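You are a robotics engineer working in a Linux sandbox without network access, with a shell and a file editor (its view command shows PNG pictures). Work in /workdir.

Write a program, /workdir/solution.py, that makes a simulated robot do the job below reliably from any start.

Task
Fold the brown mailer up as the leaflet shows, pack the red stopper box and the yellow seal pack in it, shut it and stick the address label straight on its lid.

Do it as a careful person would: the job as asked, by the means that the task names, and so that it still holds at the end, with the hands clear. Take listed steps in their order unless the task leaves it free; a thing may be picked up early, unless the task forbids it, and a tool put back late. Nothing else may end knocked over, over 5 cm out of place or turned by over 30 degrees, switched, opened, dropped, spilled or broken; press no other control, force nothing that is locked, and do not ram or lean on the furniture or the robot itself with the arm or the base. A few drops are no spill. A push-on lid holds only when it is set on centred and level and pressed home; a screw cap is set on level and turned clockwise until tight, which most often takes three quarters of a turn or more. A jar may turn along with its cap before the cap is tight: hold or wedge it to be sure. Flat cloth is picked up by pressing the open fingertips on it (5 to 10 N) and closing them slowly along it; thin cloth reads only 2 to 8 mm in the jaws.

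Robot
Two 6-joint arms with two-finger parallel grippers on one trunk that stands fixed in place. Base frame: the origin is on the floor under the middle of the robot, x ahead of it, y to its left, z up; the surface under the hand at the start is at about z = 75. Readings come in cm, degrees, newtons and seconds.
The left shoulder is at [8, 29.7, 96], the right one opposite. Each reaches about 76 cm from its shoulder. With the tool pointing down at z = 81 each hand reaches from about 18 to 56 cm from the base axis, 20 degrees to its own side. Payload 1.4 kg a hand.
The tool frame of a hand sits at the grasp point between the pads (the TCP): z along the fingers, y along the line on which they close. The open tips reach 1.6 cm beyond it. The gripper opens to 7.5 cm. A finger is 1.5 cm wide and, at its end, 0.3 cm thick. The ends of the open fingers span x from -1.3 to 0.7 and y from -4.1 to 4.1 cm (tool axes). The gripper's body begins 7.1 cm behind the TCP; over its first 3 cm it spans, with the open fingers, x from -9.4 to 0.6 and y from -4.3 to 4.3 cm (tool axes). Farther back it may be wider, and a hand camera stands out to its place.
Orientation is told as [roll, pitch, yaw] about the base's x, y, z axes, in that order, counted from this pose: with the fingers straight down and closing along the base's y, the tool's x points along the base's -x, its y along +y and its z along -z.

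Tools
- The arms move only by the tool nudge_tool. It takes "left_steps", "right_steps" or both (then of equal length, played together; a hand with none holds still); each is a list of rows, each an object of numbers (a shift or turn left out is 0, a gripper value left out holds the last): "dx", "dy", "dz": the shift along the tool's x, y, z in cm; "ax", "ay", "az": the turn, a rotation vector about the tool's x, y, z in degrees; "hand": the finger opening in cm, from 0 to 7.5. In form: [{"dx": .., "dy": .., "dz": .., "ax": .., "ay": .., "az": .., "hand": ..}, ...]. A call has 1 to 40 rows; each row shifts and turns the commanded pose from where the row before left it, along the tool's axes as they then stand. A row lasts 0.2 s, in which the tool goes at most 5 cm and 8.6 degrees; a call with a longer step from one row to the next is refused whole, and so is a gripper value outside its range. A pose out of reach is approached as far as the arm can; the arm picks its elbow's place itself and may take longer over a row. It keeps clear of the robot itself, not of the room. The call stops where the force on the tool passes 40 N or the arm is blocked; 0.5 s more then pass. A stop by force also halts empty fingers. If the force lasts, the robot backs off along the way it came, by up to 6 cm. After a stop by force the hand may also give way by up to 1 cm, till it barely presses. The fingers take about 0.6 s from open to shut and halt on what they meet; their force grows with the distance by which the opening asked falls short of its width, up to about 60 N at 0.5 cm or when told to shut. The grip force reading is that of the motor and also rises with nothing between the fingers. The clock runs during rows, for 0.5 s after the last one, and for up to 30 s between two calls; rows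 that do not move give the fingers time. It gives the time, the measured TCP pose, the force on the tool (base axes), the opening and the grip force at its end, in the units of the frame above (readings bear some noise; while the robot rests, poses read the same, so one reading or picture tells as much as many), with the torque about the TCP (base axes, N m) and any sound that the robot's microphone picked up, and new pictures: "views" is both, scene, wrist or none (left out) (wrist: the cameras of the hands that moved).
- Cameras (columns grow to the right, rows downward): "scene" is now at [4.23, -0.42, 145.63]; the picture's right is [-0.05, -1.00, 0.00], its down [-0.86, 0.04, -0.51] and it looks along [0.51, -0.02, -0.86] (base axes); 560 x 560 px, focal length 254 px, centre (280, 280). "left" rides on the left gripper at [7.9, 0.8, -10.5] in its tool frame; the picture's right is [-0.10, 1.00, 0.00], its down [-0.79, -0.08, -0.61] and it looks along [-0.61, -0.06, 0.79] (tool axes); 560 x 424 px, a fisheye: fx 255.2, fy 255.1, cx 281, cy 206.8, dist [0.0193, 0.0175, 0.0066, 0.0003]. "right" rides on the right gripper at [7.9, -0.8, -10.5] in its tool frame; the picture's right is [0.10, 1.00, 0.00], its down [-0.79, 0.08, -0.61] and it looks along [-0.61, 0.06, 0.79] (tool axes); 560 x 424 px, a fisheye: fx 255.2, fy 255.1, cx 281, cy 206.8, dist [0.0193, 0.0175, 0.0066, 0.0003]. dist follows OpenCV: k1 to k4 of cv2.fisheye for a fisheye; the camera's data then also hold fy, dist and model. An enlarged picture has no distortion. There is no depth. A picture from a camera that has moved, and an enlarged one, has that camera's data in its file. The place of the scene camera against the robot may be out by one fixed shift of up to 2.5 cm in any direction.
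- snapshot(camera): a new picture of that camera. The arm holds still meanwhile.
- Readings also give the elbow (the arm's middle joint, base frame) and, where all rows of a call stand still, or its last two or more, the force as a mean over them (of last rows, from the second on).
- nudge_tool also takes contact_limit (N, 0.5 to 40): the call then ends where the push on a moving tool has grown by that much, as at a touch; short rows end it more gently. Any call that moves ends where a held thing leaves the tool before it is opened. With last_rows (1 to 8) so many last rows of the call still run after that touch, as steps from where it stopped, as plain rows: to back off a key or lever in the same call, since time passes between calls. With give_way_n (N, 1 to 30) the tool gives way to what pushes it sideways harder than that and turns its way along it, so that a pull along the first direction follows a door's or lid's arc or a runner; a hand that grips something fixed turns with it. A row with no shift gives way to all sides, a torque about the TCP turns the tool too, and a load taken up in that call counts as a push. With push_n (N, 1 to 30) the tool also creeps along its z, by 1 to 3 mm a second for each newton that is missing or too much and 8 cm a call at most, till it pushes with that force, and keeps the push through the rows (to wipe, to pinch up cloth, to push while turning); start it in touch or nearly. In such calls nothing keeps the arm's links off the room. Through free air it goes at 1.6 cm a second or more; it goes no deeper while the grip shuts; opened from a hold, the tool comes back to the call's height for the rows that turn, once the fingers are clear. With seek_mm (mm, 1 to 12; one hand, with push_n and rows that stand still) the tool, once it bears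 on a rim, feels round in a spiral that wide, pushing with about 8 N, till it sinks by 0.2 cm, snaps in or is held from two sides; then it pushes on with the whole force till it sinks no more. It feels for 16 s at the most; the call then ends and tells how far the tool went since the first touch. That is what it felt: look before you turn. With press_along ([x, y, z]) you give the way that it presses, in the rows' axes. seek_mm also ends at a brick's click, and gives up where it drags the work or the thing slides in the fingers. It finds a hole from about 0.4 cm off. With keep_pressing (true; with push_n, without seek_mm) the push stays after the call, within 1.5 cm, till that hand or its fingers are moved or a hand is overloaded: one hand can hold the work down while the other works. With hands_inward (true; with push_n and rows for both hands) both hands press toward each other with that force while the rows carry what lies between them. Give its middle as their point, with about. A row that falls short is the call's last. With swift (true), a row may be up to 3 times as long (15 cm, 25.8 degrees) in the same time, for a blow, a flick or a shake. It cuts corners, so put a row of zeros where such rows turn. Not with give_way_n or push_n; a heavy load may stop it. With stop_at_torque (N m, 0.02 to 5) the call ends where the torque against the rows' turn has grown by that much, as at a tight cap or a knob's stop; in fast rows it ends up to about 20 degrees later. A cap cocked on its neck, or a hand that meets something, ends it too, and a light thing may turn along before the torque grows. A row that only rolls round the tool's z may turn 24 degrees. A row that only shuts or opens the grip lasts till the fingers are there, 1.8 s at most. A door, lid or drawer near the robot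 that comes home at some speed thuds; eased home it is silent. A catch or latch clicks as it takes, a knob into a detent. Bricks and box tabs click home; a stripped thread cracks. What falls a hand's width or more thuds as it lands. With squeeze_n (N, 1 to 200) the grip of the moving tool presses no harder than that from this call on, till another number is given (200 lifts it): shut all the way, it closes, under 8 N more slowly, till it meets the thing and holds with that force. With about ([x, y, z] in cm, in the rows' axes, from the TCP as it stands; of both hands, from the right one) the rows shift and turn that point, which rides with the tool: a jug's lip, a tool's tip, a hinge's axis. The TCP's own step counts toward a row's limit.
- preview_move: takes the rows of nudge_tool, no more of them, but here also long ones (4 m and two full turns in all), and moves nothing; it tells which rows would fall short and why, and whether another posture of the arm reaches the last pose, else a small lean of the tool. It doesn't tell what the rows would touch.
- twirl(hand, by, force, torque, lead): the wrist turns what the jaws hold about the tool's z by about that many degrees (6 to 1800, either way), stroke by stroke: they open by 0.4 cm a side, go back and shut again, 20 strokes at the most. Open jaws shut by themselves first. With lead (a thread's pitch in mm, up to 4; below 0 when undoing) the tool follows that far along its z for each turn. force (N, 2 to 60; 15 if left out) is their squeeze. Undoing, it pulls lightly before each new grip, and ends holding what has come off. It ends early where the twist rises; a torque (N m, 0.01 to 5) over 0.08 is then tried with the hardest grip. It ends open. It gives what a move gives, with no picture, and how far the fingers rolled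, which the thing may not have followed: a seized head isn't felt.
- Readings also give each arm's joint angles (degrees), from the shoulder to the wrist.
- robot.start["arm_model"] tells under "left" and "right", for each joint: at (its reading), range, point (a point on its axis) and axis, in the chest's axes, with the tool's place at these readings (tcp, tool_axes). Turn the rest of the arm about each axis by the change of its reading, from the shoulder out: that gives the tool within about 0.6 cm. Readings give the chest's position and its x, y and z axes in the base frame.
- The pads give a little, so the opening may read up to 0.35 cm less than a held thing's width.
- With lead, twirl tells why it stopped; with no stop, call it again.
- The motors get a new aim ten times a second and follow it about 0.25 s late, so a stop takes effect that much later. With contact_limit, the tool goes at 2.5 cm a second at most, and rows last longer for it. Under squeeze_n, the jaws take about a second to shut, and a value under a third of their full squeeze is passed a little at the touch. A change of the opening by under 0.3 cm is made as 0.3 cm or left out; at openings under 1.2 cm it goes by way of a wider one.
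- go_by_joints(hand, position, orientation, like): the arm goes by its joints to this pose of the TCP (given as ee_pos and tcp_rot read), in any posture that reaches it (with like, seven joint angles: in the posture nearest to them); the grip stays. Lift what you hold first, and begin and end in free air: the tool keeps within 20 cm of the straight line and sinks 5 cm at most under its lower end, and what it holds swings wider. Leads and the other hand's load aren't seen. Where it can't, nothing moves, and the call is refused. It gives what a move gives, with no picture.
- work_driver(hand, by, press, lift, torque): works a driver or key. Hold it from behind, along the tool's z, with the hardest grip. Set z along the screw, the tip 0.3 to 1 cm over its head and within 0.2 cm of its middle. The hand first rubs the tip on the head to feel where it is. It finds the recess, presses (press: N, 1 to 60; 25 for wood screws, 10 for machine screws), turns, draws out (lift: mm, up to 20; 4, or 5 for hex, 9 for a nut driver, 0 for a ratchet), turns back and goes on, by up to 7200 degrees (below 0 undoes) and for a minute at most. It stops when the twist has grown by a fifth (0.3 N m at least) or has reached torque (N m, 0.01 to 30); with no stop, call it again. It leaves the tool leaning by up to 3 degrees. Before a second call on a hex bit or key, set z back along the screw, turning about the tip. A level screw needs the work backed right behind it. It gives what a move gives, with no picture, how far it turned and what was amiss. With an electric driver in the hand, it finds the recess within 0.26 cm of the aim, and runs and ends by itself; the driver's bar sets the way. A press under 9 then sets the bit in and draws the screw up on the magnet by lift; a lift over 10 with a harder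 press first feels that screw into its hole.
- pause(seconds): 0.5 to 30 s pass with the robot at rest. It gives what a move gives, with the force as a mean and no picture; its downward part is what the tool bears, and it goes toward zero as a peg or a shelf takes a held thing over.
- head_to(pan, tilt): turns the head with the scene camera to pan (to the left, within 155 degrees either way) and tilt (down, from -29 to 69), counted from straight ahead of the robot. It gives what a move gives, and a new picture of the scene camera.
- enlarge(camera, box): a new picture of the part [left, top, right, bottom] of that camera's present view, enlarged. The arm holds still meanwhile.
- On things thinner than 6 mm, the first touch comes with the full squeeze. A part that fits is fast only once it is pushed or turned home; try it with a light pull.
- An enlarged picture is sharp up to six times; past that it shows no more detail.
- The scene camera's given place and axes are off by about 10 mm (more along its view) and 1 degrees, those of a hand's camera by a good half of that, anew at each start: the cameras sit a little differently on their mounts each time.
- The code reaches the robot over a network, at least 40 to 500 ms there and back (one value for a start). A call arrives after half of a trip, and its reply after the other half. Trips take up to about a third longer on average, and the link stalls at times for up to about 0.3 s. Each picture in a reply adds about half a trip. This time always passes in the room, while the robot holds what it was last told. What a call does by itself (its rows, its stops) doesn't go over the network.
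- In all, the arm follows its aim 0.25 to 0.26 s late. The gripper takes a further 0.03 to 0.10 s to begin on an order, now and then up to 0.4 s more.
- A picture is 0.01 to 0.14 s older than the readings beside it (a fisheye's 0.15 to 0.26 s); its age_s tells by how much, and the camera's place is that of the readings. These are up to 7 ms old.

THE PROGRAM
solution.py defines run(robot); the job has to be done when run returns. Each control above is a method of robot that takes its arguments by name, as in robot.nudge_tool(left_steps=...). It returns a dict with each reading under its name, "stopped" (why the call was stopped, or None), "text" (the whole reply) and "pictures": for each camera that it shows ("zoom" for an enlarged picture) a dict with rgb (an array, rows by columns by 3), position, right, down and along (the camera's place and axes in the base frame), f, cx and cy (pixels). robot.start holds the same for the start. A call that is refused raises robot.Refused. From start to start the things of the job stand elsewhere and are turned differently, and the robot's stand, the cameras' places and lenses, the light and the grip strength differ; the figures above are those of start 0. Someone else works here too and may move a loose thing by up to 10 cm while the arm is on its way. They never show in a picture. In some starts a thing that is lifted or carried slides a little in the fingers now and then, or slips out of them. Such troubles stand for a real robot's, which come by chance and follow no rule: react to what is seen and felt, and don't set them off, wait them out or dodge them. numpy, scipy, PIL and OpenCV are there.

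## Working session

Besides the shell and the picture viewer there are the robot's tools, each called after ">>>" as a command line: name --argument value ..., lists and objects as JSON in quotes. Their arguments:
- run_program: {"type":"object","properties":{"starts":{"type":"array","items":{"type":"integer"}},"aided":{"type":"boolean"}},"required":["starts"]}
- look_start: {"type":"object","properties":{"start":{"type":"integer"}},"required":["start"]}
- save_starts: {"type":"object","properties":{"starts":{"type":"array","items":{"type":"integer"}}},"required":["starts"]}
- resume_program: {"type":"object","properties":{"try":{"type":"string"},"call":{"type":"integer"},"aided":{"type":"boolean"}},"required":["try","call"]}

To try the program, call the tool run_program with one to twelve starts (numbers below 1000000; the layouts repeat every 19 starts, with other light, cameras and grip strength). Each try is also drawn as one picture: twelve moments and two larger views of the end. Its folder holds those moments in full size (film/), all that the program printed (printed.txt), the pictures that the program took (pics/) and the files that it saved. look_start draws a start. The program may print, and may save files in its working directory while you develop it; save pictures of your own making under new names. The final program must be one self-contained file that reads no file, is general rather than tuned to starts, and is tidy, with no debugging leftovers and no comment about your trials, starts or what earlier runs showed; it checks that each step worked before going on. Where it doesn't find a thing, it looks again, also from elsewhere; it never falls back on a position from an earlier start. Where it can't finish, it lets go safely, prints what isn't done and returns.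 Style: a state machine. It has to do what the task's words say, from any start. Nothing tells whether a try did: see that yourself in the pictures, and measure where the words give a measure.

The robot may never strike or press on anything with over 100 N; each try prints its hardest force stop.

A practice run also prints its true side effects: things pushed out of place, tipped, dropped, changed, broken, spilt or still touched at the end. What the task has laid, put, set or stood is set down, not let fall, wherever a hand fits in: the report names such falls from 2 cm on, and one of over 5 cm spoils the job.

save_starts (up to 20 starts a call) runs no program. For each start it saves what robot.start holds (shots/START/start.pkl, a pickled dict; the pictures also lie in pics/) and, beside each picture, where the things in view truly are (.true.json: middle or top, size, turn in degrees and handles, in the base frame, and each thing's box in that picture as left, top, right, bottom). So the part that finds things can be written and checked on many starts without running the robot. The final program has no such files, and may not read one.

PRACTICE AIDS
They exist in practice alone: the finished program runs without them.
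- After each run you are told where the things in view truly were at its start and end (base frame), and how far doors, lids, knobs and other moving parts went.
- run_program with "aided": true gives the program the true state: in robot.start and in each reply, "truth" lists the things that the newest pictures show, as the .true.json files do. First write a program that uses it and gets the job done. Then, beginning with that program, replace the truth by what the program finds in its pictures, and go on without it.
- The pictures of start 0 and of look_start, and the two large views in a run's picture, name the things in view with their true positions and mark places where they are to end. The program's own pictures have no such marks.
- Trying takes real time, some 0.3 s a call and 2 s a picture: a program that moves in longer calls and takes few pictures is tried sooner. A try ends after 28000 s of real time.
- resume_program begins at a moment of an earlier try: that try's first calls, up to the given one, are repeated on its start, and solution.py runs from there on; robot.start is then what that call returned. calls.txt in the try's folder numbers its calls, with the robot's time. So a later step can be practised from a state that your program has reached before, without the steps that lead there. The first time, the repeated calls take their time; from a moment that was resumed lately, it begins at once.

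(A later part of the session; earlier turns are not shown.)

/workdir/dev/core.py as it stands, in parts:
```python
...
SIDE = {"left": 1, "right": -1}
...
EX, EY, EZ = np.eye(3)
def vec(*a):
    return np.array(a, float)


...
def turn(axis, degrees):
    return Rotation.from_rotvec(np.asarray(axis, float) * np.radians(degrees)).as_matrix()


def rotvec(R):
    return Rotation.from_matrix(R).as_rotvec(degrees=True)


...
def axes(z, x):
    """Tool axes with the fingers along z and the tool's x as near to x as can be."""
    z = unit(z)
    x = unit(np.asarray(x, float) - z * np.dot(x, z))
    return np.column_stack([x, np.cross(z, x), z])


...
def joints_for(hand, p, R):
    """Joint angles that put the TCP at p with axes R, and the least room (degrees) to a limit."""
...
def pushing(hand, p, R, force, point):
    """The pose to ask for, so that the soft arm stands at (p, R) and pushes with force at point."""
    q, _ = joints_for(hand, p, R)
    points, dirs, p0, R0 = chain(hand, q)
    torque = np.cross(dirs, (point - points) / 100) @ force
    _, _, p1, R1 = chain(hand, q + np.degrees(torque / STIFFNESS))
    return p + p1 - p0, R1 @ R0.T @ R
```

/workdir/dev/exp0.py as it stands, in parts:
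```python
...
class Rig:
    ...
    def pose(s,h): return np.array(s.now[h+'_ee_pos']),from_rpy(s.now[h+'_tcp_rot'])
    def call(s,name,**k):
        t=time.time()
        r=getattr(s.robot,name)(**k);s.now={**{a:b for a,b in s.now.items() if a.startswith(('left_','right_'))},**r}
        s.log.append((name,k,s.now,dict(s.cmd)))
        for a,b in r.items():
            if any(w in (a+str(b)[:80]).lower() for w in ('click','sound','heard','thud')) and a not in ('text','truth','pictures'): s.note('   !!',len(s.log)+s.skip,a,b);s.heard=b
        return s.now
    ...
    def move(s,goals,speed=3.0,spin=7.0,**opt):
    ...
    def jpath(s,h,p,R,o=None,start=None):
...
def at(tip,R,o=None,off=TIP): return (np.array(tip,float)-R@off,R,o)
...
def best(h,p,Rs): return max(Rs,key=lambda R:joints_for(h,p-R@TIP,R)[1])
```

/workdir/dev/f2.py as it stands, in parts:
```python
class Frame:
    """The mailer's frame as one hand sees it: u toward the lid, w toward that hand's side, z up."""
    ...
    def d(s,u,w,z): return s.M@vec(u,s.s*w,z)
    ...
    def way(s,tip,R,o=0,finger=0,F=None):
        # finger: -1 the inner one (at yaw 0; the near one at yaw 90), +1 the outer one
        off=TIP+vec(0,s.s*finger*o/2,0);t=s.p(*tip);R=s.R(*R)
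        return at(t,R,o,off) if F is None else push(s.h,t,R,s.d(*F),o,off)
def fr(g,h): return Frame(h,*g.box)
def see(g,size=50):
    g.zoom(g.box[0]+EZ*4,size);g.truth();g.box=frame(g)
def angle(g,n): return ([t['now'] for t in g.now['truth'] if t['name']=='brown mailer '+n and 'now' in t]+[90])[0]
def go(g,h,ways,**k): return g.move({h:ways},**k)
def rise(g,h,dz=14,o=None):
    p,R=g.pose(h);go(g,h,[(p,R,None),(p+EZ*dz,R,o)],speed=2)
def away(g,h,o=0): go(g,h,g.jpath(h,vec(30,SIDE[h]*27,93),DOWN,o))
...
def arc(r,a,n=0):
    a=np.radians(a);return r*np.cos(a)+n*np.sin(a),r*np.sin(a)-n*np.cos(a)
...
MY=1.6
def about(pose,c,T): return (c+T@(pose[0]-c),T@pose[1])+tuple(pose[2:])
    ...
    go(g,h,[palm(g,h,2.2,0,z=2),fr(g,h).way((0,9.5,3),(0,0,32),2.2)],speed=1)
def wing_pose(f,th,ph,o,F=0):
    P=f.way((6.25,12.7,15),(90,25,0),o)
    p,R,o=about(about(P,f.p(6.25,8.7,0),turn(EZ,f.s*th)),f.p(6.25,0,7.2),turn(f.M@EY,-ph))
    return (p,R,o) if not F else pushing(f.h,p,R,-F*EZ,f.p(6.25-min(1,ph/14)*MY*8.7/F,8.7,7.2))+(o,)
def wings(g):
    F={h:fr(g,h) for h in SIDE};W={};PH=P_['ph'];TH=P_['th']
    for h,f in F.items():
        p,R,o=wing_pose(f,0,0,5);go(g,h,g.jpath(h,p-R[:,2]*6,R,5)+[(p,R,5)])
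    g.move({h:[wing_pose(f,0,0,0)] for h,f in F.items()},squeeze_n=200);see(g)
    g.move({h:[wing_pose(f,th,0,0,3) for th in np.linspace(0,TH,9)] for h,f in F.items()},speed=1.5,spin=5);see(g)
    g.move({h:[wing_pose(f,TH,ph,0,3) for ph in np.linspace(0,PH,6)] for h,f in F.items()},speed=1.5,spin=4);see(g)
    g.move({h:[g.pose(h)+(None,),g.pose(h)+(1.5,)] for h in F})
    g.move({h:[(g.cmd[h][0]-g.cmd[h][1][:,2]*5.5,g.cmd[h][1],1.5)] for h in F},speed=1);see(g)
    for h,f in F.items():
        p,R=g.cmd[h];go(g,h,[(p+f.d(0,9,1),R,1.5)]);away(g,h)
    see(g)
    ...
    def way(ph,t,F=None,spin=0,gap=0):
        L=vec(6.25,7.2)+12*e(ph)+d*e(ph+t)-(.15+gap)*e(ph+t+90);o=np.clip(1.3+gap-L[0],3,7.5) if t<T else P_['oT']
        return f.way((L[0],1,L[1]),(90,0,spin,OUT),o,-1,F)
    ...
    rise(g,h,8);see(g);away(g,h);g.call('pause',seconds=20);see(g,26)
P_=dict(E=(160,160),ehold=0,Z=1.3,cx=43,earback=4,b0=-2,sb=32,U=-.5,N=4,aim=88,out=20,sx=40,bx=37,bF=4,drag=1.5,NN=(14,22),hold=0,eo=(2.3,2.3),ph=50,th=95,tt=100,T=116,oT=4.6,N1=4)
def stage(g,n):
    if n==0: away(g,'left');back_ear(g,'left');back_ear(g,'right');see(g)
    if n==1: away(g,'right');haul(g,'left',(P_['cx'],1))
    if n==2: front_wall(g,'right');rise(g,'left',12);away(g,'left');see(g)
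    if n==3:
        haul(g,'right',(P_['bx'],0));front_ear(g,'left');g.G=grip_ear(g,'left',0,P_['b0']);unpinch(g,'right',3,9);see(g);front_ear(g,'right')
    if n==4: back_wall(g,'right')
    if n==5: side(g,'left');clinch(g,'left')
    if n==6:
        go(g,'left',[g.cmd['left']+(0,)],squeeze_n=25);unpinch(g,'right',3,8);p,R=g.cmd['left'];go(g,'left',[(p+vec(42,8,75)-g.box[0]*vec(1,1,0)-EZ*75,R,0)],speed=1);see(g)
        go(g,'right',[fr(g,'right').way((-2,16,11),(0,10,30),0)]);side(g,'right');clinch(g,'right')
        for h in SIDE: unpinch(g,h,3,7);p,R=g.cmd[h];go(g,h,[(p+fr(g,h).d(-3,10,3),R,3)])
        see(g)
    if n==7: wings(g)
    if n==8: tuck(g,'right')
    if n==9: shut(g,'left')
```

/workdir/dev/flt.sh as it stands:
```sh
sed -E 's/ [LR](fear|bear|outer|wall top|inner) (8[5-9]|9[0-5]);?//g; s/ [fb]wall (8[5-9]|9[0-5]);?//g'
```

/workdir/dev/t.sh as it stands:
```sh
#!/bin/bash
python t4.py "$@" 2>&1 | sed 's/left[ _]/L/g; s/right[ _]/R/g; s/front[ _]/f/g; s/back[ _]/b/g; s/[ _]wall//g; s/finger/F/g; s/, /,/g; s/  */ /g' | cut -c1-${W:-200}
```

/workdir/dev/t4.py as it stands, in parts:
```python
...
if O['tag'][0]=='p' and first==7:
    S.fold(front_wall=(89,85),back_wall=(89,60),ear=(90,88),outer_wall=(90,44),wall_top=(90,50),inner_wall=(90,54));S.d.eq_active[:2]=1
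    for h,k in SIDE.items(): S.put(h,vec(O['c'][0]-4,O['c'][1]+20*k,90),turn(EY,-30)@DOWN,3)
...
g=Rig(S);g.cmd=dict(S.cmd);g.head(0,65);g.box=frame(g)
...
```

View /tmp/a.png

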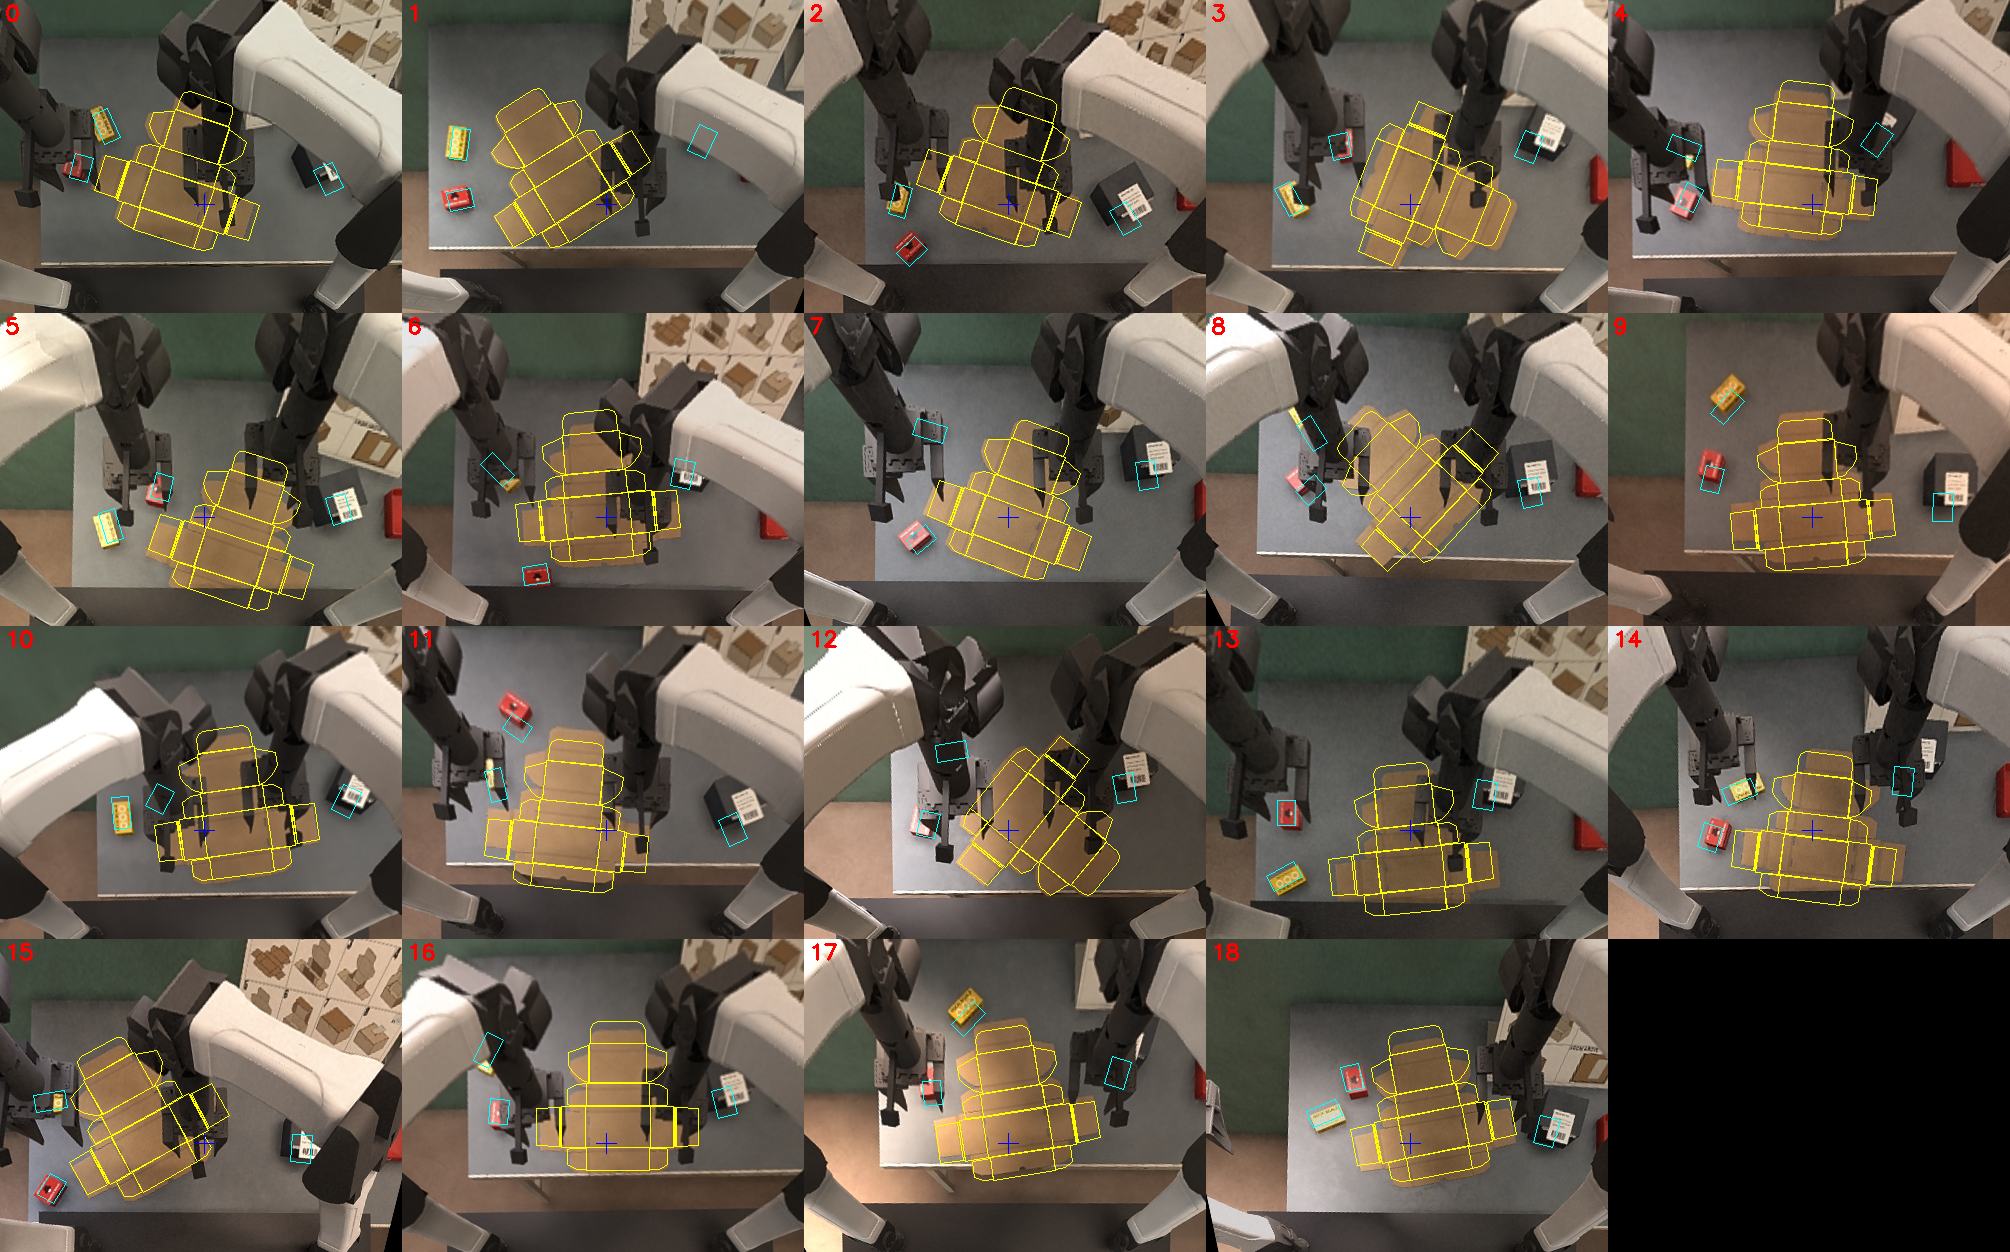

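```bash
cd /workdir/dev && python - <<'E'
s=open('f2.py').read()
a=s.index('def wings(g)');b=s.index('P_=dict(')
s=s[:a]+'''def shifted(f,d): return Frame(f.h,f.o+d,f.M)
def wings(g):
    F={h:fr(g,h) for h in SIDE};W={};PH=P_['ph'];TH=P_['th'];D=vec(*P_['tc'],75)-g.box[0]
    for h,f in F.items():
        p,R,o=wing_pose(f,0,0,5);go(g,h,g.jpath(h,p-R[:,2]*6,R,5)+[(p,R,5)])
    g.move({h:[wing_pose(f,0,0,0)] for h,f in F.items()},squeeze_n=200);see(g)
    g.move({h:[wing_pose(f,th,0,0,1.5) for th in np.linspace(0,TH,9)] for h,f in F.items()},speed=1.5,spin=5);see(g)
    g.move({h:[wing_pose(shifted(f,D*k),TH,PH*k,0,1.5) for k in np.linspace(0,1,6)] for h,f in F.items()},speed=1.5,spin=4);see(g)
    g.move({h:[g.pose(h)+(None,),g.pose(h)+(1.5,)] for h in F})
    g.move({h:[(g.cmd[h][0]-g.cmd[h][1][:,2]*5.5,g.cmd[h][1],1.5)] for h in F},speed=1);see(g)
    g.move({h:[(g.cmd[h][0]+f.d(0,9,1),g.cmd[h][1],1.5)] for h,f in F.items()});see(g)
def tuck_pose(f,ph,t,o,tool=None,F=None,out=0):
    psi=np.radians(P_['psi']);r=P_['tr'];L=vec(6.25,0,19.2);c=f.p(6.25,0,7.2)
    P=at(f.p(6.25,P_['tw']+out,19.2+r),axes(f.d(0,-np.cos(psi),-np.sin(psi)),EZ),o)
    if tool is not None: P=about(P,f.p(6.25,0,19.2+r-.5),turn(f.M@EY,t-tool))
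    p,R,o=about(about(P,f.p(*L),turn(f.M@EY,-t)),c,turn(f.M@EY,-ph))
    if F is None: return p,R,o
    return pushing(f.h,p,R,f.d(*F),c+turn(f.M@EY,-ph)@f.d(0,0,12)+f.d(MY*16.5/F[2],3,0))+(o,)
def tuck(g,h):
    f=fr(g,h);ph=angle(g,'lid');T0=P_['T0'];T=P_['T'];F=P_['TF']
    go(g,h,g.jpath(h,*tuck_pose(f,ph,0,5,T0,out=5))+[tuck_pose(f,ph,0,5,T0)],speed=2);see(g)
    go(g,h,[tuck_pose(f,ph,T0*k,o,T0) for k,o in ((0,3.5),(.3,2.5),(.6,1.5),(1,0),(1,0))],speed=.6,squeeze_n=200);see(g)
    go(g,h,[tuck_pose(f,ph,t,0,F=F) for t in np.linspace(T0,T,5)],speed=1,spin=5);see(g)
    for a in P_['PP']: go(g,h,[tuck_pose(f,a,T,0,F=P_['TF2'])],speed=.6,spin=2);see(g)
    p,R=g.pose(h);go(g,h,[(p,R,None),(p,R,1.2)]);see(g)
    go(g,h,[(p-R[:,2]*5,R,1.2),(p-R[:,2]*7+EZ*5,R,1.2)],speed=1);away(g,h);see(g)
def shut(g,h):
    f=fr(g,h);ph=angle(g,'lid');R=(0,10,15)
    def on(a,gap=0,F=None): u,z=arc(10,90-a,-gap-.15);return f.way((6.25-u,1,7.2+z),R,0,F=F)
    go(g,h,g.jpath(h,*on(ph,5))+[on(ph,1)])
    go(g,h,[on(a,0,(0,0,-6)) for a in np.linspace(ph,90,4)],speed=.6);see(g);go(g,h,[on(90,0,(0,0,-15))],speed=.6);see(g)
    rise(g,h,8);see(g);away(g,h);g.call('pause',seconds=20);see(g,26)
'''+s[b:]
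s=s.replace("tt=100,T=116,oT=4.6,N1=4","tc=(47,7),psi=-10,tr=3.2,tw=6.6,T0=55,T=108,TF=(1.5,0,-3),TF2=(1,0,-5),PP=(52,57,62)").replace("if n==7: wings(g)","if n==7: wings(g);away(g,'left')")
open('f2.py','w').write(s)
E
time W=400 ./t.sh f2.py 7 9 tag=p c='(42,7)' load=.1 az=235 el=25 size=40 cols=6 | ./flt.sh
```

```text
== stage 7 t 1
 T 5 M [41.4,7.0,75.3] -90 1; bwall 81; lid 8; Lwall top 81; Linner 98; Rwall top 81; Rinner 98 # LFa|Llid_wing 59,RFa|Rlid_wing 81
 T 7 M [41.2,6.9,75.1] -89 0; bwall 82; lid 8; tuck flap -8; Llid wing 93; Rlid wing 95 # LFa|Llid_wing 44,RFa|Rlid_wing 38,LFb|tuck_flap 3
 T 9 M [45.5,7.0,75.5] -90 4; bwall 82; lid 61; tuck flap -8; Llid wing 94; Rlid wing 95 # LFb|tuck_flap 3,RFb|tuck_flap 3,LFa|Llid_wing 27,RFa|Rlid_wing 38
 T 12 M [45.9,7.1,75.1] -90 0; bwall 83; lid 55; Llid wing 87; Rlid wing 87 # LFb|tuck_flap 3,LFa|Llid_wing 29,RFa|Rlid_wing 32,RFb|tuck_flap 0
 T 14 M [45.9,7.1,75.1] -90 0; bwall 83; lid 55; Llid wing 87; Rlid wing 87 # !GUARD left|link-upper 7
== stage 8 t 31
 T 17 M [45.0,8.1,75.1] -96 0; bwall 83; lid 53; Llid wing 87; Rlid wing 87 # fwall|RFa 3,RFb|tuck_flap 3,RFa|Router 3,RFa|Rlid_wing 2
 T 19 M [45.0,8.1,75.1] -96 0; bwall 83; lid 52; Llid wing 87; Rlid wing 87 # 
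 T 21 M [45.5,8.2,75.1] -93 0; bwall 83; lid 52; Llid wing 87; Rlid wing 87 # RFa|Rlid_wing 4
 T 23 M [45.5,8.2,75.1] -93 0; bwall 83; lid 52; Llid wing 87; Rlid wing 87 # RFa|Rlid_wing 4
 T 25 M [45.5,8.2,75.1] -93 0; bwall 83; lid 53; Llid wing 87; Rlid wing 87 # RFa|Rlid_wing 4
 T 27 M [45.5,8.2,75.1] -93 0; bwall 83; lid 54; Llid wing 87; Rlid wing 87 # RFa|Rlid_wing 5
 T 29 M [45.7,8.3,75.1] -92 0; bwall 83; lid 54; Llid wing 87; Rlid wing 87 # RFa|Rlid_wing 2
 T 32 M [45.7,8.3,75.1] -92 0; bwall 83; lid 53; Llid wing 87; Rlid wing 87 # RFa|Rlid_wing 1
== stage 9 t 55
 T 35 M [45.8,7.7,75.1] -91 0; lid 90; Llid wing 88; Rlid wing 88 # LFa|tuck_flap 10,LFa|lid 7
 T 37 M [45.8,7.7,75.1] -91 0; lid 90; tuck flap -2; Llid wing 88; Rlid wing 88 # LFa|lid 15
 T 39 M [45.8,7.7,75.1] -91 0; lid 90; Llid wing 88; Rlid wing 88 # LFa|lid 15
 T 42 M [45.8,7.7,75.1] -91 0; lid 88; Llid wing 88; Rlid wing 88 # 
real	0m33.699s
user	0m32.839s
sys	0m0.165s
```

```bash
cd /workdir/dev && python - <<'E'
s=open('f2.py').read()
s=s.replace("    f=fr(g,h);ph=angle(g,'lid');T0=P_['T0']","    f,ph=lid_frame(g,h);T0=P_['T0']").replace("f=fr(g,h);ph=angle(g,'lid');R=(0,10,15)","f,ph=lid_frame(g,h);R=(0,10,15)")
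s=s.replace("def shifted(f,d)","def lid_frame(g,h):\n    f=fr(g,h);b=angle(g,'back wall');return shifted(f,f.d(7.1*np.cos(np.radians(b)),0,0)),b-90+angle(g,'lid')\ndef shifted(f,d)")
s=s.replace("g.jpath(h,*tuck_pose(f,ph,0,5,T0,out=5))+[","g.jpath(h,*tuck_pose(f,ph,0,5,T0,out=9))+[")
s=s.replace("g.cmd[h][0]+f.d(0,9,1)","g.cmd[h][0]+f.d(2,9,3)")
open('f2.py','w').write(s)
s=open('t4.py').read().replace("back_wall=(89,60)","back_wall=(89,86)");open('t4.py','w').write(s)
E
time W=400 ./t.sh f2.py 7 9 tag=p c='(42,7)' load=.1 az=235 el=25 size=40 cols=6 | ./flt.sh
```

```text
== stage 7 t 1
 T 5 M [42.2,7.1,75.1] -90 0; lid 1; # LFa|Llid_wing 54,RFa|Rlid_wing 36
 T 7 M [42.1,6.8,75.1] -89 0; lid 2; tuck flap -8; Llid wing 93; Rlid wing 95 # LFa|Llid_wing 58,RFa|Rlid_wing 33,LFb|tuck_flap 3
 T 9 M [46.1,7.1,75.6] -90 4; lid 59; tuck flap -8; Llid wing 94; Rlid wing 95 # LFb|tuck_flap 3,LFa|Llid_wing 38,RFa|Rlid_wing 43,RFb|tuck_flap 3
 T 12 M [46.5,7.1,75.1] -90 0; lid 52; Llid wing 87; Rlid wing 87 # LFb|tuck_flap 3,LFa|Llid_wing 18,RFa|Rlid_wing 31,RFb|tuck_flap 0
 T 14 M [46.5,7.1,75.1] -90 0; lid 52; Llid wing 87; Rlid wing 87 # 
== stage 8 t 31
 T 17 M [46.5,7.1,75.1] -90 0; lid 50; Llid wing 87; Rlid wing 87 # RFa|table 7
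 T 19 M [46.6,7.3,75.1] -90 0; lid 49; Llid wing 87; Rlid wing 87 # RFa|tuck_flap 2,lid|RFa 3
 T 21 M [47.2,7.4,75.1] -86 0; lid 49; Llid wing 87; Rlid wing 87 # lid|RFa 2,RFa|Rlid_wing 4
 T 23 M [47.2,7.4,75.1] -86 0; lid 49; Llid wing 87; Rlid wing 87 # RFa|Rlid_wing 4
 T 25 M [47.2,7.4,75.1] -86 0; lid 49; Llid wing 87; Rlid wing 87 # RFa|Rlid_wing 3
 T 27 M [47.2,7.4,75.1] -86 0; lid 48; Llid wing 87; Rlid wing 87 # RFa|Rlid_wing 1,Rcam|table 5
 T 29 M [47.4,7.4,75.1] -85 0; lid 48; Llid wing 87; Rlid wing 87 # Rcam|table 5,RFa|Rlid_wing 1
 T 32 M [47.4,7.4,75.1] -85 0; lid 48; Llid wing 87; Rlid wing 87 # RFa|Rlid_wing 1
== stage 9 t 58
 T 35 M [47.4,7.4,75.1] -85 0; lid 87; Llid wing 88; Rlid wing 88 # LFa|lid 7
 T 37 M [47.4,7.4,75.1] -85 0; lid 89; tuck flap -2; Llid wing 88; Rlid wing 88 # LFa|lid 15
 T 39 M [47.4,7.4,75.1] -85 0; lid 88; Llid wing 88; Rlid wing 88 # LFa|lid 15
 T 42 M [47.4,7.4,75.1] -85 0; lid 87; Llid wing 88; Rlid wing 88 # 
real	0m41.488s
user	0m37.818s
sys	0m0.195s
```

```bash
cd /workdir/dev && W=400 ./t.sh f2.py 8 8 tag=p c='(42,7)' load=.1 az=265 el=15 size=36 cols=5 film=4 sl='slice(0,15)' v=1| ./flt.sh | head -12
```

```text
== stage 8 t 31
NOT REACHABLE R[ 42.14115846 -10.0756924 92.1077056 ] [ 6. 68. 57. 118. 5. -75.] # 
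 !! STOPPED 2 None [([36.0,-9.8,86.7],[12.0,59.0,71.0,92.0,25.0,-60.0])] # RFa|table 7
2 Rt 36.8 at [35.28 -9.96 85.53] err [0. 0. 0.] [0. 0. 0.] F [-3.4,0.4,0.6] o 5.0 room 1 # 
 T 3 M [46.5,7.1,75.1] -90 0; lid 50; Llid wing 87; Rlid wing 87 # 
4 Rt 43.1 at [41.56 -1.3 89.8 ] err [ 0.07 -0.22 0.1 ] [ 0.3 0.3 -0. ] F [-0.5,-1.5,1.0] o -0.15 room 6 # RFa|tuck_flap 2,lid|RFa 0
 T 5 M [46.6,7.2,75.1] -89 0; lid 49; Llid wing 87; Rlid wing 87 # 
6 Rt 46.4 at [44.02 -1.51 86.63] err [-0.17 -0.04 0.16] [0.8 0.8 0.7] F [1.8,-0.3,-0.0] o -0.15 room 17 # lid|RFa 4,RFa|Rlid_wing 4
 T 7 M [47.2,7.3,75.1] -86 0; lid 49; Llid wing 87; Rlid wing 87 # 
8 Rt 47.7 at [43.29 -1.7 84.98] err [ 0.09 -0.02 0.36] [0.6 0.3 0.1] F [0.6,-0.7,1.6] o -0.15 room 20 # RFa|Rlid_wing 3
 T 9 M [47.2,7.3,75.1] -86 0; lid 49; Llid wing 87; Rlid wing 87 # 
10 Rt 48.8 at [42.89 -1.77 83.99] err [ 0.11 -0.04 0.26] [ 0.4 0.3 -0.1] F [0.7,-0.7,1.4] o -0.15 room 21 # RFa|Rlid_wing 2
```

View /tmp/a.png

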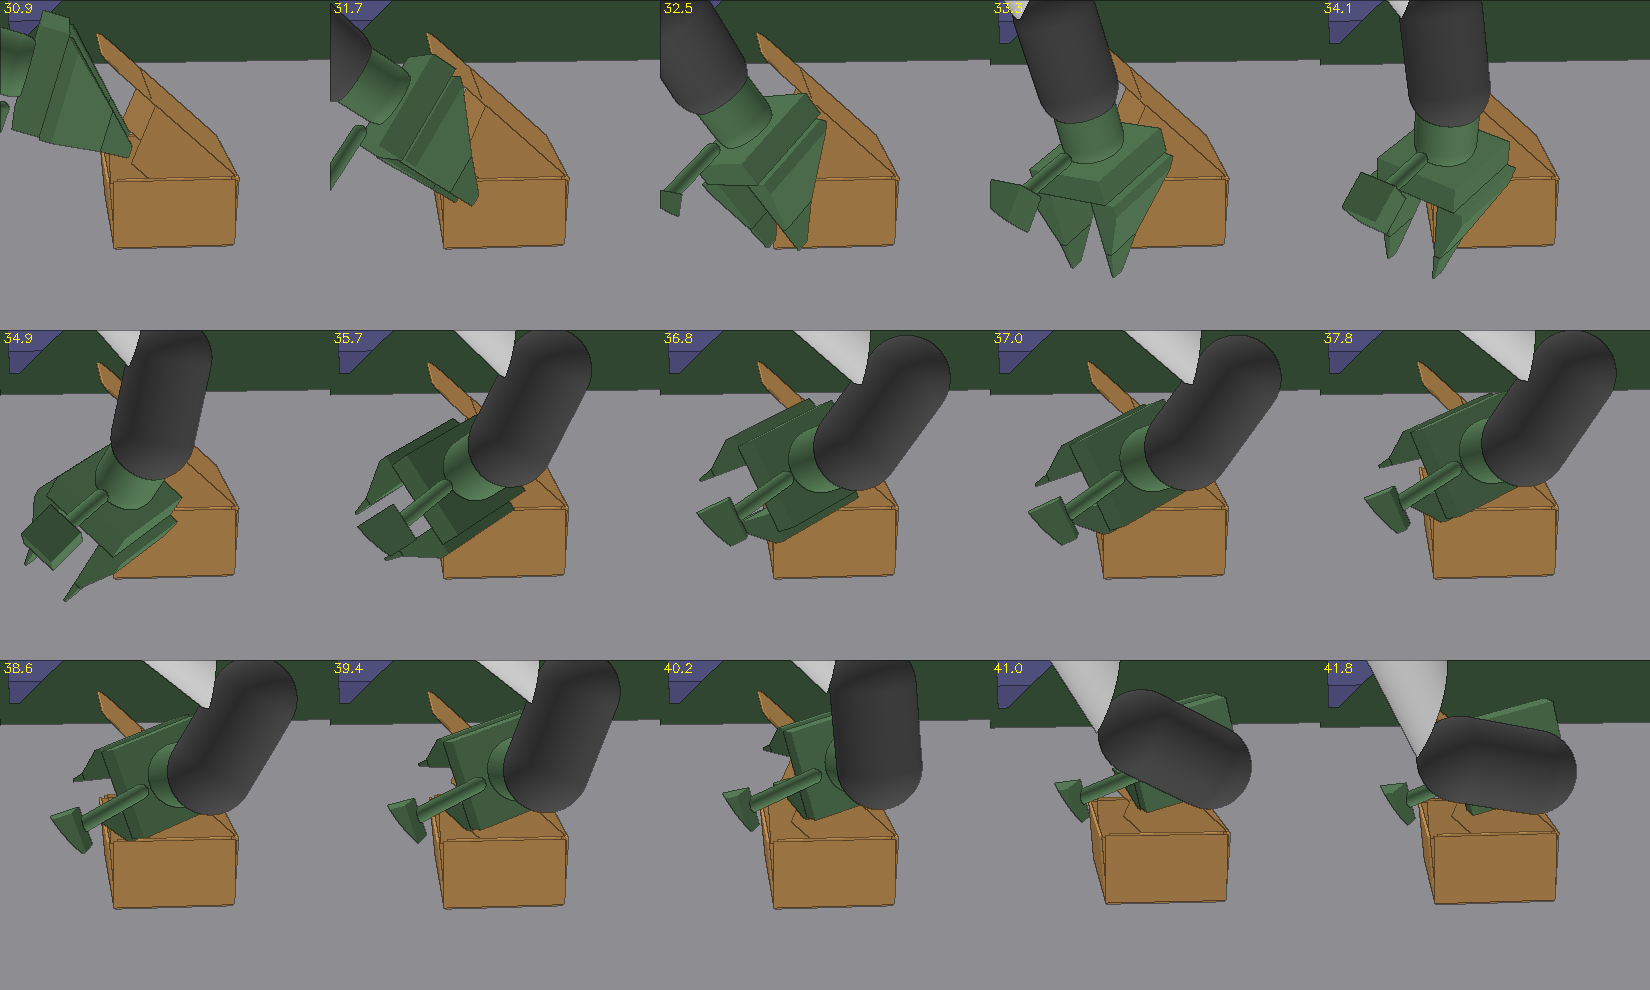

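```bash
cd /workdir/dev && python - <<'E'
from core import *
from guard import *
import itertools
exec(open('exp0.py').read());exec(open('f2.py').read())
res=[]
for x,y,yaw,psi,T0 in itertools.product((44,47,50,53),(3,7,11),(-20,-10,0),(-15,-10,-5,0,5),(30,45,60)):
    P_['psi']=psi;f=Frame('right',vec(x,y,75),turn(EZ,yaw))
    W=[tuck_pose(f,46,0,5,T0,out=4),tuck_pose(f,46,0,5,T0),tuck_pose(f,46,T0,0),tuck_pose(f,46,80,0),tuck_pose(f,46,108,0),tuck_pose(f,61,108,0),tuck_pose(f,61,108,0,out=4)]
    Q=[joints_for('right',*w[:2]) for w in W];r=min(q[1] for q in Q);q6=min(q[0][4] for q in Q)
    rw=min(joints_for(k,*wing_pose(Frame(k,f.o,f.M),95,46,0)[:2])[1] for k in SIDE)
    cam=(W[5][0]+W[5][1]@vec(10.4,0,-11))[2]-75
    res.append((min(r,q6-6,rw),x,y,yaw,psi,T0,r,q6,rw,cam))
for psi in (-15,-10,-5,0,5):
  for r in sorted([r for r in res if r[4]==psi])[::-1][:4]: print(np.round(r,1))
E
```

```text
[ 19.2  50.   11.  -20.  -15.   60.   24.3  26.3  19.2   3.2]
[ 18.9  53.   11.  -20.  -15.   60.   22.9  24.9  20.7   3.2]
[ 18.   47.   11.  -20.  -15.   60.   22.   27.8  18.    3.2]
[ 17.8  53.   11.  -20.  -15.   45.   20.2  23.8  20.7   3.2]
[ 20.7  53.   11.  -20.  -10.   60.   24.6  30.   20.7   2. ]
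[ 19.2  50.   11.  -20.  -10.   60.   19.7  31.4  19.2   2. ]
[ 18.7  53.    7.  -20.  -10.   60.   22.7  24.7  22.3   2. ]
[ 17.9  50.    7.  -20.  -10.   60.   17.9  25.8  20.5   2. ]
[ 17.1  50.   11.  -10.   -5.   60.   18.1  23.1  26.6   0.8]
[ 16.1  50.   11.  -10.   -5.   45.   16.1  22.7  26.6   0.8]
[ 15.9  53.   11.  -10.   -5.   60.   19.9  21.9  29.4   0.8]
[ 15.6  53.   11.  -10.   -5.   45.   19.6  21.6  29.4   0.8]
[ 9.7 50.  11.   0.   0.  60.  10.7 15.7 25.4 -0.3]
[ 9.6 50.  11.   0.   0.  30.  10.7 15.6 25.4 -0.3]
[ 9.6 50.  11.   0.   0.  45.  10.7 15.6 25.4 -0.3]
[ 8.7 53.  11.   0.   0.  60.  12.7 14.7 31.3 -0.3]
[-5.2 53.  11.   0.   5.  60.  -5.2 17.2 31.3 -1.4]
[-5.2 53.  11.   0.   5.  45.  -5.2 17.2 31.3 -1.4]
[-5.2 53.  11.   0.   5.  30.  -5.2 17.2 31.3 -1.4]
[ -6.2  53.   11.  -10.    5.   60.   -6.2  30.4  29.4  -1.4]
```

```bash
cd /workdir/dev && python - <<'E'
s=open('f2.py').read()
s=s.replace("def shifted(f,d): return Frame(f.h,f.o+d,f.M)","def shifted(f,d,a=0): return Frame(f.h,f.o+d,turn(EZ,a)@f.M)")
s=s.replace("D=vec(*P_['tc'],75)-g.box[0]","D=vec(*P_['tc'],75)-g.box[0];A=P_['tyaw']-rotvec(g.box[1])[2]").replace("shifted(f,D*k)","shifted(f,D*k,A*k)")
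s=s.replace("T0,out=9)","T0,out=5)").replace("tc=(47,7),psi=-10","tc=(49,10),tyaw=-20,psi=-15").replace("T0=55","T0=58").replace("ph=50","ph=44")
s=s.replace("g.jpath(h,*tuck_pose(f,ph,0,5,T0,out=5))+[","g.jpath(h,*tuck_pose(shifted(f,EZ*5),ph,0,5,T0,out=5))+[tuck_pose(f,ph,0,5,T0,out=4),")
open('f2.py','w').write(s)
E
time W=400 ./t.sh f2.py 7 9 tag=p c='(42,7)' load=.1 az=60 el=15 size=32 cols=6 sl='slice(4,None)' | ./flt.sh
```

```text
== stage 7 t 1
 T 5 M [42.2,7.1,75.1] -90 0; lid 1; # LFa|Llid_wing 54,RFa|Rlid_wing 36
 T 7 M [42.1,6.8,75.1] -89 0; lid 2; tuck flap -8; Llid wing 93; Rlid wing 95 # LFa|Llid_wing 58,RFa|Rlid_wing 33,LFb|tuck_flap 3
 T 9 M [46.4,10.2,77.0] -110 15; bwall 83; lid 66; tuck flap -8; Llid wing 92; Rlid wing 96 # LFb|tuck_flap 3,LFa|Llid_wing 42,RFa|Rlid_wing 46,RFb|tuck_flap 3,LFa|Lwall_top 12
 T 12 M [46.8,10.3,75.1] -110 0; bwall 83; lid 53; Llid wing 87; Rlid wing 87 # LFb|tuck_flap 3,LFa|Llid_wing 30,RFa|Rlid_wing 17,RFb|tuck_flap 0
 T 14 M [46.8,10.3,75.1] -110 0; bwall 83; lid 53; Llid wing 87; Rlid wing 87 # 
== stage 8 t 30
 T 17 M [48.1,14.2,75.1] -113 0; bwall 84; lid 51; Llid wing 87; Rlid wing 87 # RFa|Rlid_wing 5
 T 19 M [48.1,14.2,75.1] -113 0; bwall 84; lid 51; Llid wing 87; Rlid wing 87 # 
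 T 21 M [48.1,14.2,75.1] -113 0; bwall 84; lid 51; Llid wing 87; Rlid wing 87 # 
 T 23 M [48.1,14.2,75.1] -113 0; bwall 84; lid 50; Llid wing 87; Rlid wing 87 # 
 T 25 M [48.1,14.2,75.1] -113 0; bwall 84; lid 50; Llid wing 87; Rlid wing 87 # 
 T 27 M [48.1,14.2,75.1] -113 0; bwall 84; lid 50; Llid wing 87; Rlid wing 87 # 
 T 29 M [48.1,14.2,75.1] -113 0; bwall 84; lid 50; Llid wing 87; Rlid wing 87 # 
 T 32 M [48.1,14.2,75.1] -113 0; bwall 84; lid 49; Llid wing 87; Rlid wing 87 # 
== stage 9 t 55
 T 35 M [49.4,13.7,78.9] -113 38; bwall 84; lid 50; tuck flap 23; Llid wing 87; Rlid wing 87 # LFa|tuck_flap 6,LFb|tuck_flap 2,Lbody|tuck_flap 10,fwall|LFa 3,fwall|LFb 2
 T 37 M [49.4,13.7,79.0] -113 39; bwall 83; lid 50; tuck flap 26; Llid wing 87; Rlid wing 87 # fwall|LFb 5,Lbody|tuck_flap 12
 T 39 M [48.8,13.9,78.0] -113 29; bwall 83; lid 50; tuck flap 5; Llid wing 87; Rlid wing 87 # fwall|LFb 5,Lbody|tuck_flap 12,LFb|tuck_flap 0
 T 42 M [48.1,14.2,75.1] -113 0; bwall 84; lid 48; tuck flap 7; Llid wing 87; Rlid wing 87 # LFb|tuck_flap 1,LFa|tuck_flap 1
real	0m38.473s
user	0m33.888s
sys	0m0.167s
```

```bash
cd /workdir/dev && python - <<'E'
s=open('f2.py').read()
a=s.index('def wings(g)');b=s.index('def shut(')
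s=s[:a]+'''def wings(g):
    F={h:lid_frame(g,h)[0] for h in SIDE};PH=P_['ph'];TH=P_['th'];A=P_['th0']
    for h,f in F.items():
        p,R,o=wing_pose(f,0,0,7,tool=A);go(g,h,g.jpath(h,p-R[:,2]*6,R,7)+[(p,R,7)])
    g.move({h:[wing_pose(f,A*k,0,o,tool=A) for k,o in ((0,5),(.3,3),(.6,1.5),(1,0),(1,0))] for h,f in F.items()},squeeze_n=200);see(g)
    g.move({h:[wing_pose(f,th,0,0,1.5) for th in np.linspace(A,TH,7)] for h,f in F.items()},speed=1.5,spin=5);see(g)
    g.move({h:[wing_pose(f,TH,PH*k,0,P_['wF']) for k in np.linspace(0,1,6)] for h,f in F.items()},speed=1.5,spin=4);see(g)
    g.move({h:[g.pose(h)+(None,),g.pose(h)+(1.5,)] for h in F})
    g.move({h:[(g.cmd[h][0]-g.cmd[h][1][:,2]*5.5,g.cmd[h][1],1.5)] for h in F},speed=1);see(g)
    g.move({h:[(g.cmd[h][0]+f.d(2,9,3),g.cmd[h][1],1.5)] for h,f in F.items()});see(g)
def tuck_pose(f,ph,t,o,tool=None,F=None,out=0,dr=0):
    psi=np.radians(P_['psi']+5*dr);r=P_['tr']+dr;L=vec(6.25,0,19.2);c=f.p(6.25,0,7.2)
    P=at(f.p(6.25,P_['tw']+out,19.2+r),axes(f.d(0,-np.cos(psi),-np.sin(psi)),EZ),o)
    if tool is not None: P=about(P,f.p(6.25,0,19.2+r-.6),turn(f.M@EY,t-tool))
    p,R,o=about(about(P,f.p(*L),turn(f.M@EY,-t)),c,turn(f.M@EY,-ph))
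    if F is None: return p,R,o
    return pushing(f.h,p,R,f.d(*F),c+turn(f.M@EY,-ph)@f.d(0,0,12)+f.d(MY*16.5/F[2],3,0))+(o,)
def tuck(g,h):
    f,ph=lid_frame(g,h);T0=P_['T0'];T=P_['T'];F=P_['TF'];O=6.5
    go(g,h,g.jpath(h,*tuck_pose(shifted(f,EZ*5),ph,0,O,T0,out=5,dr=1))+[tuck_pose(f,ph,0,O,T0,out=4,dr=1),tuck_pose(f,ph,0,O,T0,dr=1)],speed=2);see(g)
    go(g,h,[tuck_pose(f,ph,58*k,o,T0+(58-T0)*k,dr=1-k) for k,o in ((0,4.5),(.25,3.3),(.5,2.2),(.75,1.2),(1,0),(1,0))],speed=.6,squeeze_n=200);see(g)
    go(g,h,[tuck_pose(f,ph,t,0,F=F) for t in np.linspace(58,T,5)],speed=1,spin=5);see(g)
    for a in P_['PP']: go(g,h,[tuck_pose(f,a,T,0,F=P_['TF2'])],speed=.6,spin=2);see(g)
    p,R=g.pose(h);go(g,h,[(p,R,None),(p,R,1.2)]);see(g)
    go(g,h,[(p+f.d(0,5,0),R,1.2),(p+f.d(0,5,10),R,1.2)],speed=1);away(g,h);see(g)
'''+s[b:]
s=s.replace("T0=58","T0=45,th0=30,wF=2.5")
s=s.replace("def wing_pose(f,th,ph,o,F=0):\n    P=f.way((6.25,12.7,15),(90,25,0),o)\n","def wing_pose(f,th,ph,o,F=0,tool=None):\n    P=f.way((6.25,12.7,15),(90,25,0),o)\n    if tool is not None: P=about(P,f.p(6.25,11.7,0),turn(EZ,f.s*(tool-th)))\n")
open('f2.py','w').write(s)
E
python dry.py f2.py 7 7 c=[\(47,10\),\(49,10\)] yaw=[-20,-12]; time W=400 ./t.sh f2.py 7 9 tag=p c='(48,10)' yaw=-18 load=.1 az=60 el=15 size=32 cols=6 sl='slice(4,None)' | ./flt.sh
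```

```text
(47, 10) -20 | st 7 reach -16.1 l len@1           body   2.9 r cam-deck@8      arms   4.3 b2-b1@7         
(47, 10) -12 | st 7 reach   5.3 l q3@1            body   3.7 l link-upper@7    arms   4.5 b2-b1@4         
(49, 10) -20 | st 7 reach -21.4 l len@1           body   4.8 r cam-deck@8      arms   4.3 b2-b1@7         
(49, 10) -12 | st 7 reach  -9.2 l len@1           body   5.2 l link-upper@7    arms   4.5 b2-b1@4         
== stage 7 t 1
 T 5 M [48.0,10.0,75.1] -108 0; # 
 T 7 M [57.7,8.5,75.5] -176 2; fwall 84; bwall 84; lid 4; Rlid wing 26 # RFa|Rlid_wing 60,RFb|tuck_flap 30,RFb|Rlid_wing 14
 T 9 M [61.9,5.9,81.2] -191 39; lid 3; Rlid wing 10 # RFb|tuck_flap 27,RFa|Rlid_wing 80,RFb|Rlid_wing 4
 T 12 M [64.2,5.4,75.1] -191 0; Rlid wing 7 # RFa|Rlid_wing 15,RFb|Rlid_wing 1
 T 14 M [64.2,5.4,75.1] -191 0; Rlid wing 7 # 
== stage 8 t 27
 T 17 M [64.2,5.4,75.1] -191 0; Rlid wing 7 # 
real	0m13.264s
user	0m11.860s
sys	0m0.150s
```

```bash
cd /workdir/dev && sed -i 's/P=f.way((6.25,12.7,15),(90,25,0),o)/P=f.way((6.25,12.7,15),(90,P_["wo"],0),o)/; s/^P_=dict(/P_=dict(wo=25,/' f2.py && python - <<'E'
from core import *
from guard import *
import itertools
exec(open('exp0.py').read());exec(open('f2.py').read())
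res=[]
def m(h,W):
    Q=[joints_for(h,*w[:2]) for w in W];return min(min(q[1],q[0][4]-6) for q in Q)
for x,y,yaw in itertools.product((43,45,47,49),(4,8,12,16),(-20,-15,-10,-5,0)):
    f=Frame('right',vec(x,y,75),turn(EZ,yaw));best=[]
    for psi in (-15,-10,-5):
        P_['psi']=psi;best.append((m('right',[tuck_pose(f,44,0,5,45,out=4,dr=1),tuck_pose(f,44,0,5,45,dr=1),tuck_pose(f,44,58,0),tuck_pose(f,44,80,0),tuck_pose(f,44,108,0),tuck_pose(f,61,108,0),tuck_pose(f,61,108,0,out=4)]),psi))
    bw=[]
    for wo,A in ((25,35),(32,40)):
        P_['wo']=wo;r=99
        for h in SIDE:
            f=Frame(h,f.o,f.M);p,R,_=wing_pose(f,0,0,7,tool=A);r=min(r,m(h,[(p-R[:,2]*5,R),(p,R),wing_pose(f,A,0,0),wing_pose(f,95,0,0),wing_pose(f,95,44,0)]))
        bw.append(r)
    res.append((min(max(best)[0],max(bw)),x,y,yaw,*max(best),*bw))
for r in sorted(res)[::-1][:14]: print(np.round(r))
E
```

```text
[ 13.  49.   8. -10.  13. -10.   7.  16.]
[ 13.  45.  12.  -5.  13. -10.  14.   8.]
[13. 45. 12.  0. 13. -5. 13. 10.]
[ 12.  49.   8. -15.  12. -15.  -8.  16.]
[12. 49.  8. -5. 12. -5. 12. 17.]
[12. 47.  8. -5. 12. -5. 20. 15.]
[12. 47. 12.  0. 12. -5. -0. 12.]
[ 12.  45.  12. -10.  12. -15.  15.   8.]
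[ 11.  47.  12. -15.  12. -15.   2.  11.]
[11. 43. 12.  0. 12. -5. 11.  8.]
[11. 47. 12. -5. 14. -5.  1. 11.]
[ 11.  47.  12. -10.  14. -15.   2.  11.]
[ 11.  47.   8. -10.  11. -10.  14.  14.]
[ 10.  49.   4. -10.  10.  -5.   4.  19.]
```

```bash
cd /workdir/dev && sed -i 's/^P_=dict(wo=25,/P_=dict(wo=29,/; s/th0=30/th0=38/; s/psi=-15/psi=-10/; s/tc=(49,10),tyaw=-20/tc=(47,9),tyaw=-9/' f2.py; time W=400 ./t.sh f2.py 7 9 tag=p c='(47,9)' yaw=-9 load=.1 az=60 el=15 size=32 cols=6 sl='slice(4,None)' | ./flt.sh
```

```text
== stage 7 t 1
 T 5 M [47.5,8.9,75.1] -98 0; lid 1; Llid wing 37; Rlid wing 39 # LFa|Llid_wing 30,RFa|Rlid_wing 29
 T 7 M [47.4,8.8,75.1] -98 0; lid 1; Llid wing 93; Rlid wing 95 # LFa|Llid_wing 32,RFa|Rlid_wing 41
 T 9 M [47.5,8.9,75.1] -99 0; lid 44; tuck flap -2; Llid wing 95; Rlid wing 94 # LFa|Llid_wing 37,RFa|Rlid_wing 44,LFb|tuck_flap 1
 T 12 M [47.4,8.9,75.1] -99 0; lid 41; Llid wing 87; Rlid wing 87 # LFb|tuck_flap 1,LFa|Llid_wing 18,RFa|Rlid_wing 18
 T 14 M [47.4,8.9,75.1] -99 0; lid 41; Llid wing 87; Rlid wing 87 # 
== stage 8 t 25
 T 17 M [47.6,14.2,75.1] -111 0; lid 18; Llid wing 47; Rlid wing 48 # RFb|tuck_flap 1,RFa|Rlid_wing 2
 T 19 M [47.6,14.2,75.1] -111 0; lid 18; Llid wing 47; Rlid wing 48 # 
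 T 21 M [47.8,14.2,75.3] -108 2; lid 24; Llid wing 47; Rlid wing 48 # RFa|Rlid_wing 6
 T 23 M [47.6,14.1,75.1] -107 0; lid 18; Llid wing 47; Rlid wing 48 # RFa|Rlid_wing 8
 T 25 M [47.6,14.1,75.1] -107 0; lid 18; Llid wing 47; Rlid wing 48 # 
 T 27 M [47.6,14.1,75.1] -107 0; lid 18; Llid wing 47; Rlid wing 48 # Rcam|table 8
 T 29 M [47.6,14.1,75.1] -107 0; lid 18; Llid wing 47; Rlid wing 48 # Rcam|table 8
 T 32 M [47.6,14.1,75.1] -107 0; lid 18; Llid wing 47; Rlid wing 48 # Rcam|table 8
== stage 9 t 51
 T 35 M [47.6,14.1,75.1] -107 0; fwall 84; lid 16; tuck flap 17; Llid wing 47; Rlid wing 48 # LFb|tuck_flap 2,Lbody|tuck_flap 12
 T 37 M [47.6,14.1,75.3] -107 2; fwall 83; lid 15; tuck flap 17; Llid wing 47; Rlid wing 48 # fwall|LFa 2,fwall|LFb 2
 T 39 M [47.5,14.2,75.2] -106 1; fwall 83; lid 11; tuck flap 14; Llid wing 47; Rlid wing 48 # fwall|LFb 2,Lbody|tuck_flap 1
 T 42 M [47.4,14.2,75.1] -106 0; fwall 84; lid 18; tuck flap 17; Llid wing 47; Rlid wing 48 # Lbody|tuck_flap 0
real	0m33.703s
user	0m32.958s
sys	0m0.137s
```

```bash
cd /workdir/dev && W=400 ./t.sh f2.py 8 8 tag=p c='(42,7)' load=.1 az=150 el=10 size=40 cols=6 film=3 sl='slice(0,12)' v=1| ./flt.sh | head -3
```

```text
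== stage 8 t 25
2 Rt 31.8 at [41.32 1.47 94.07] err [-0.11 -0.08 0.18] [ 0.1 -0.3 0.2] F [-2.0,-1.2,1.3] o 6.5 room 15 # RFb|tuck_flap 1,RFa|Rlid_wing 2
 T 3 M [47.6,14.2,75.1] -111 0; lid 18; Llid wing 47; Rlid wing 48 # 
```

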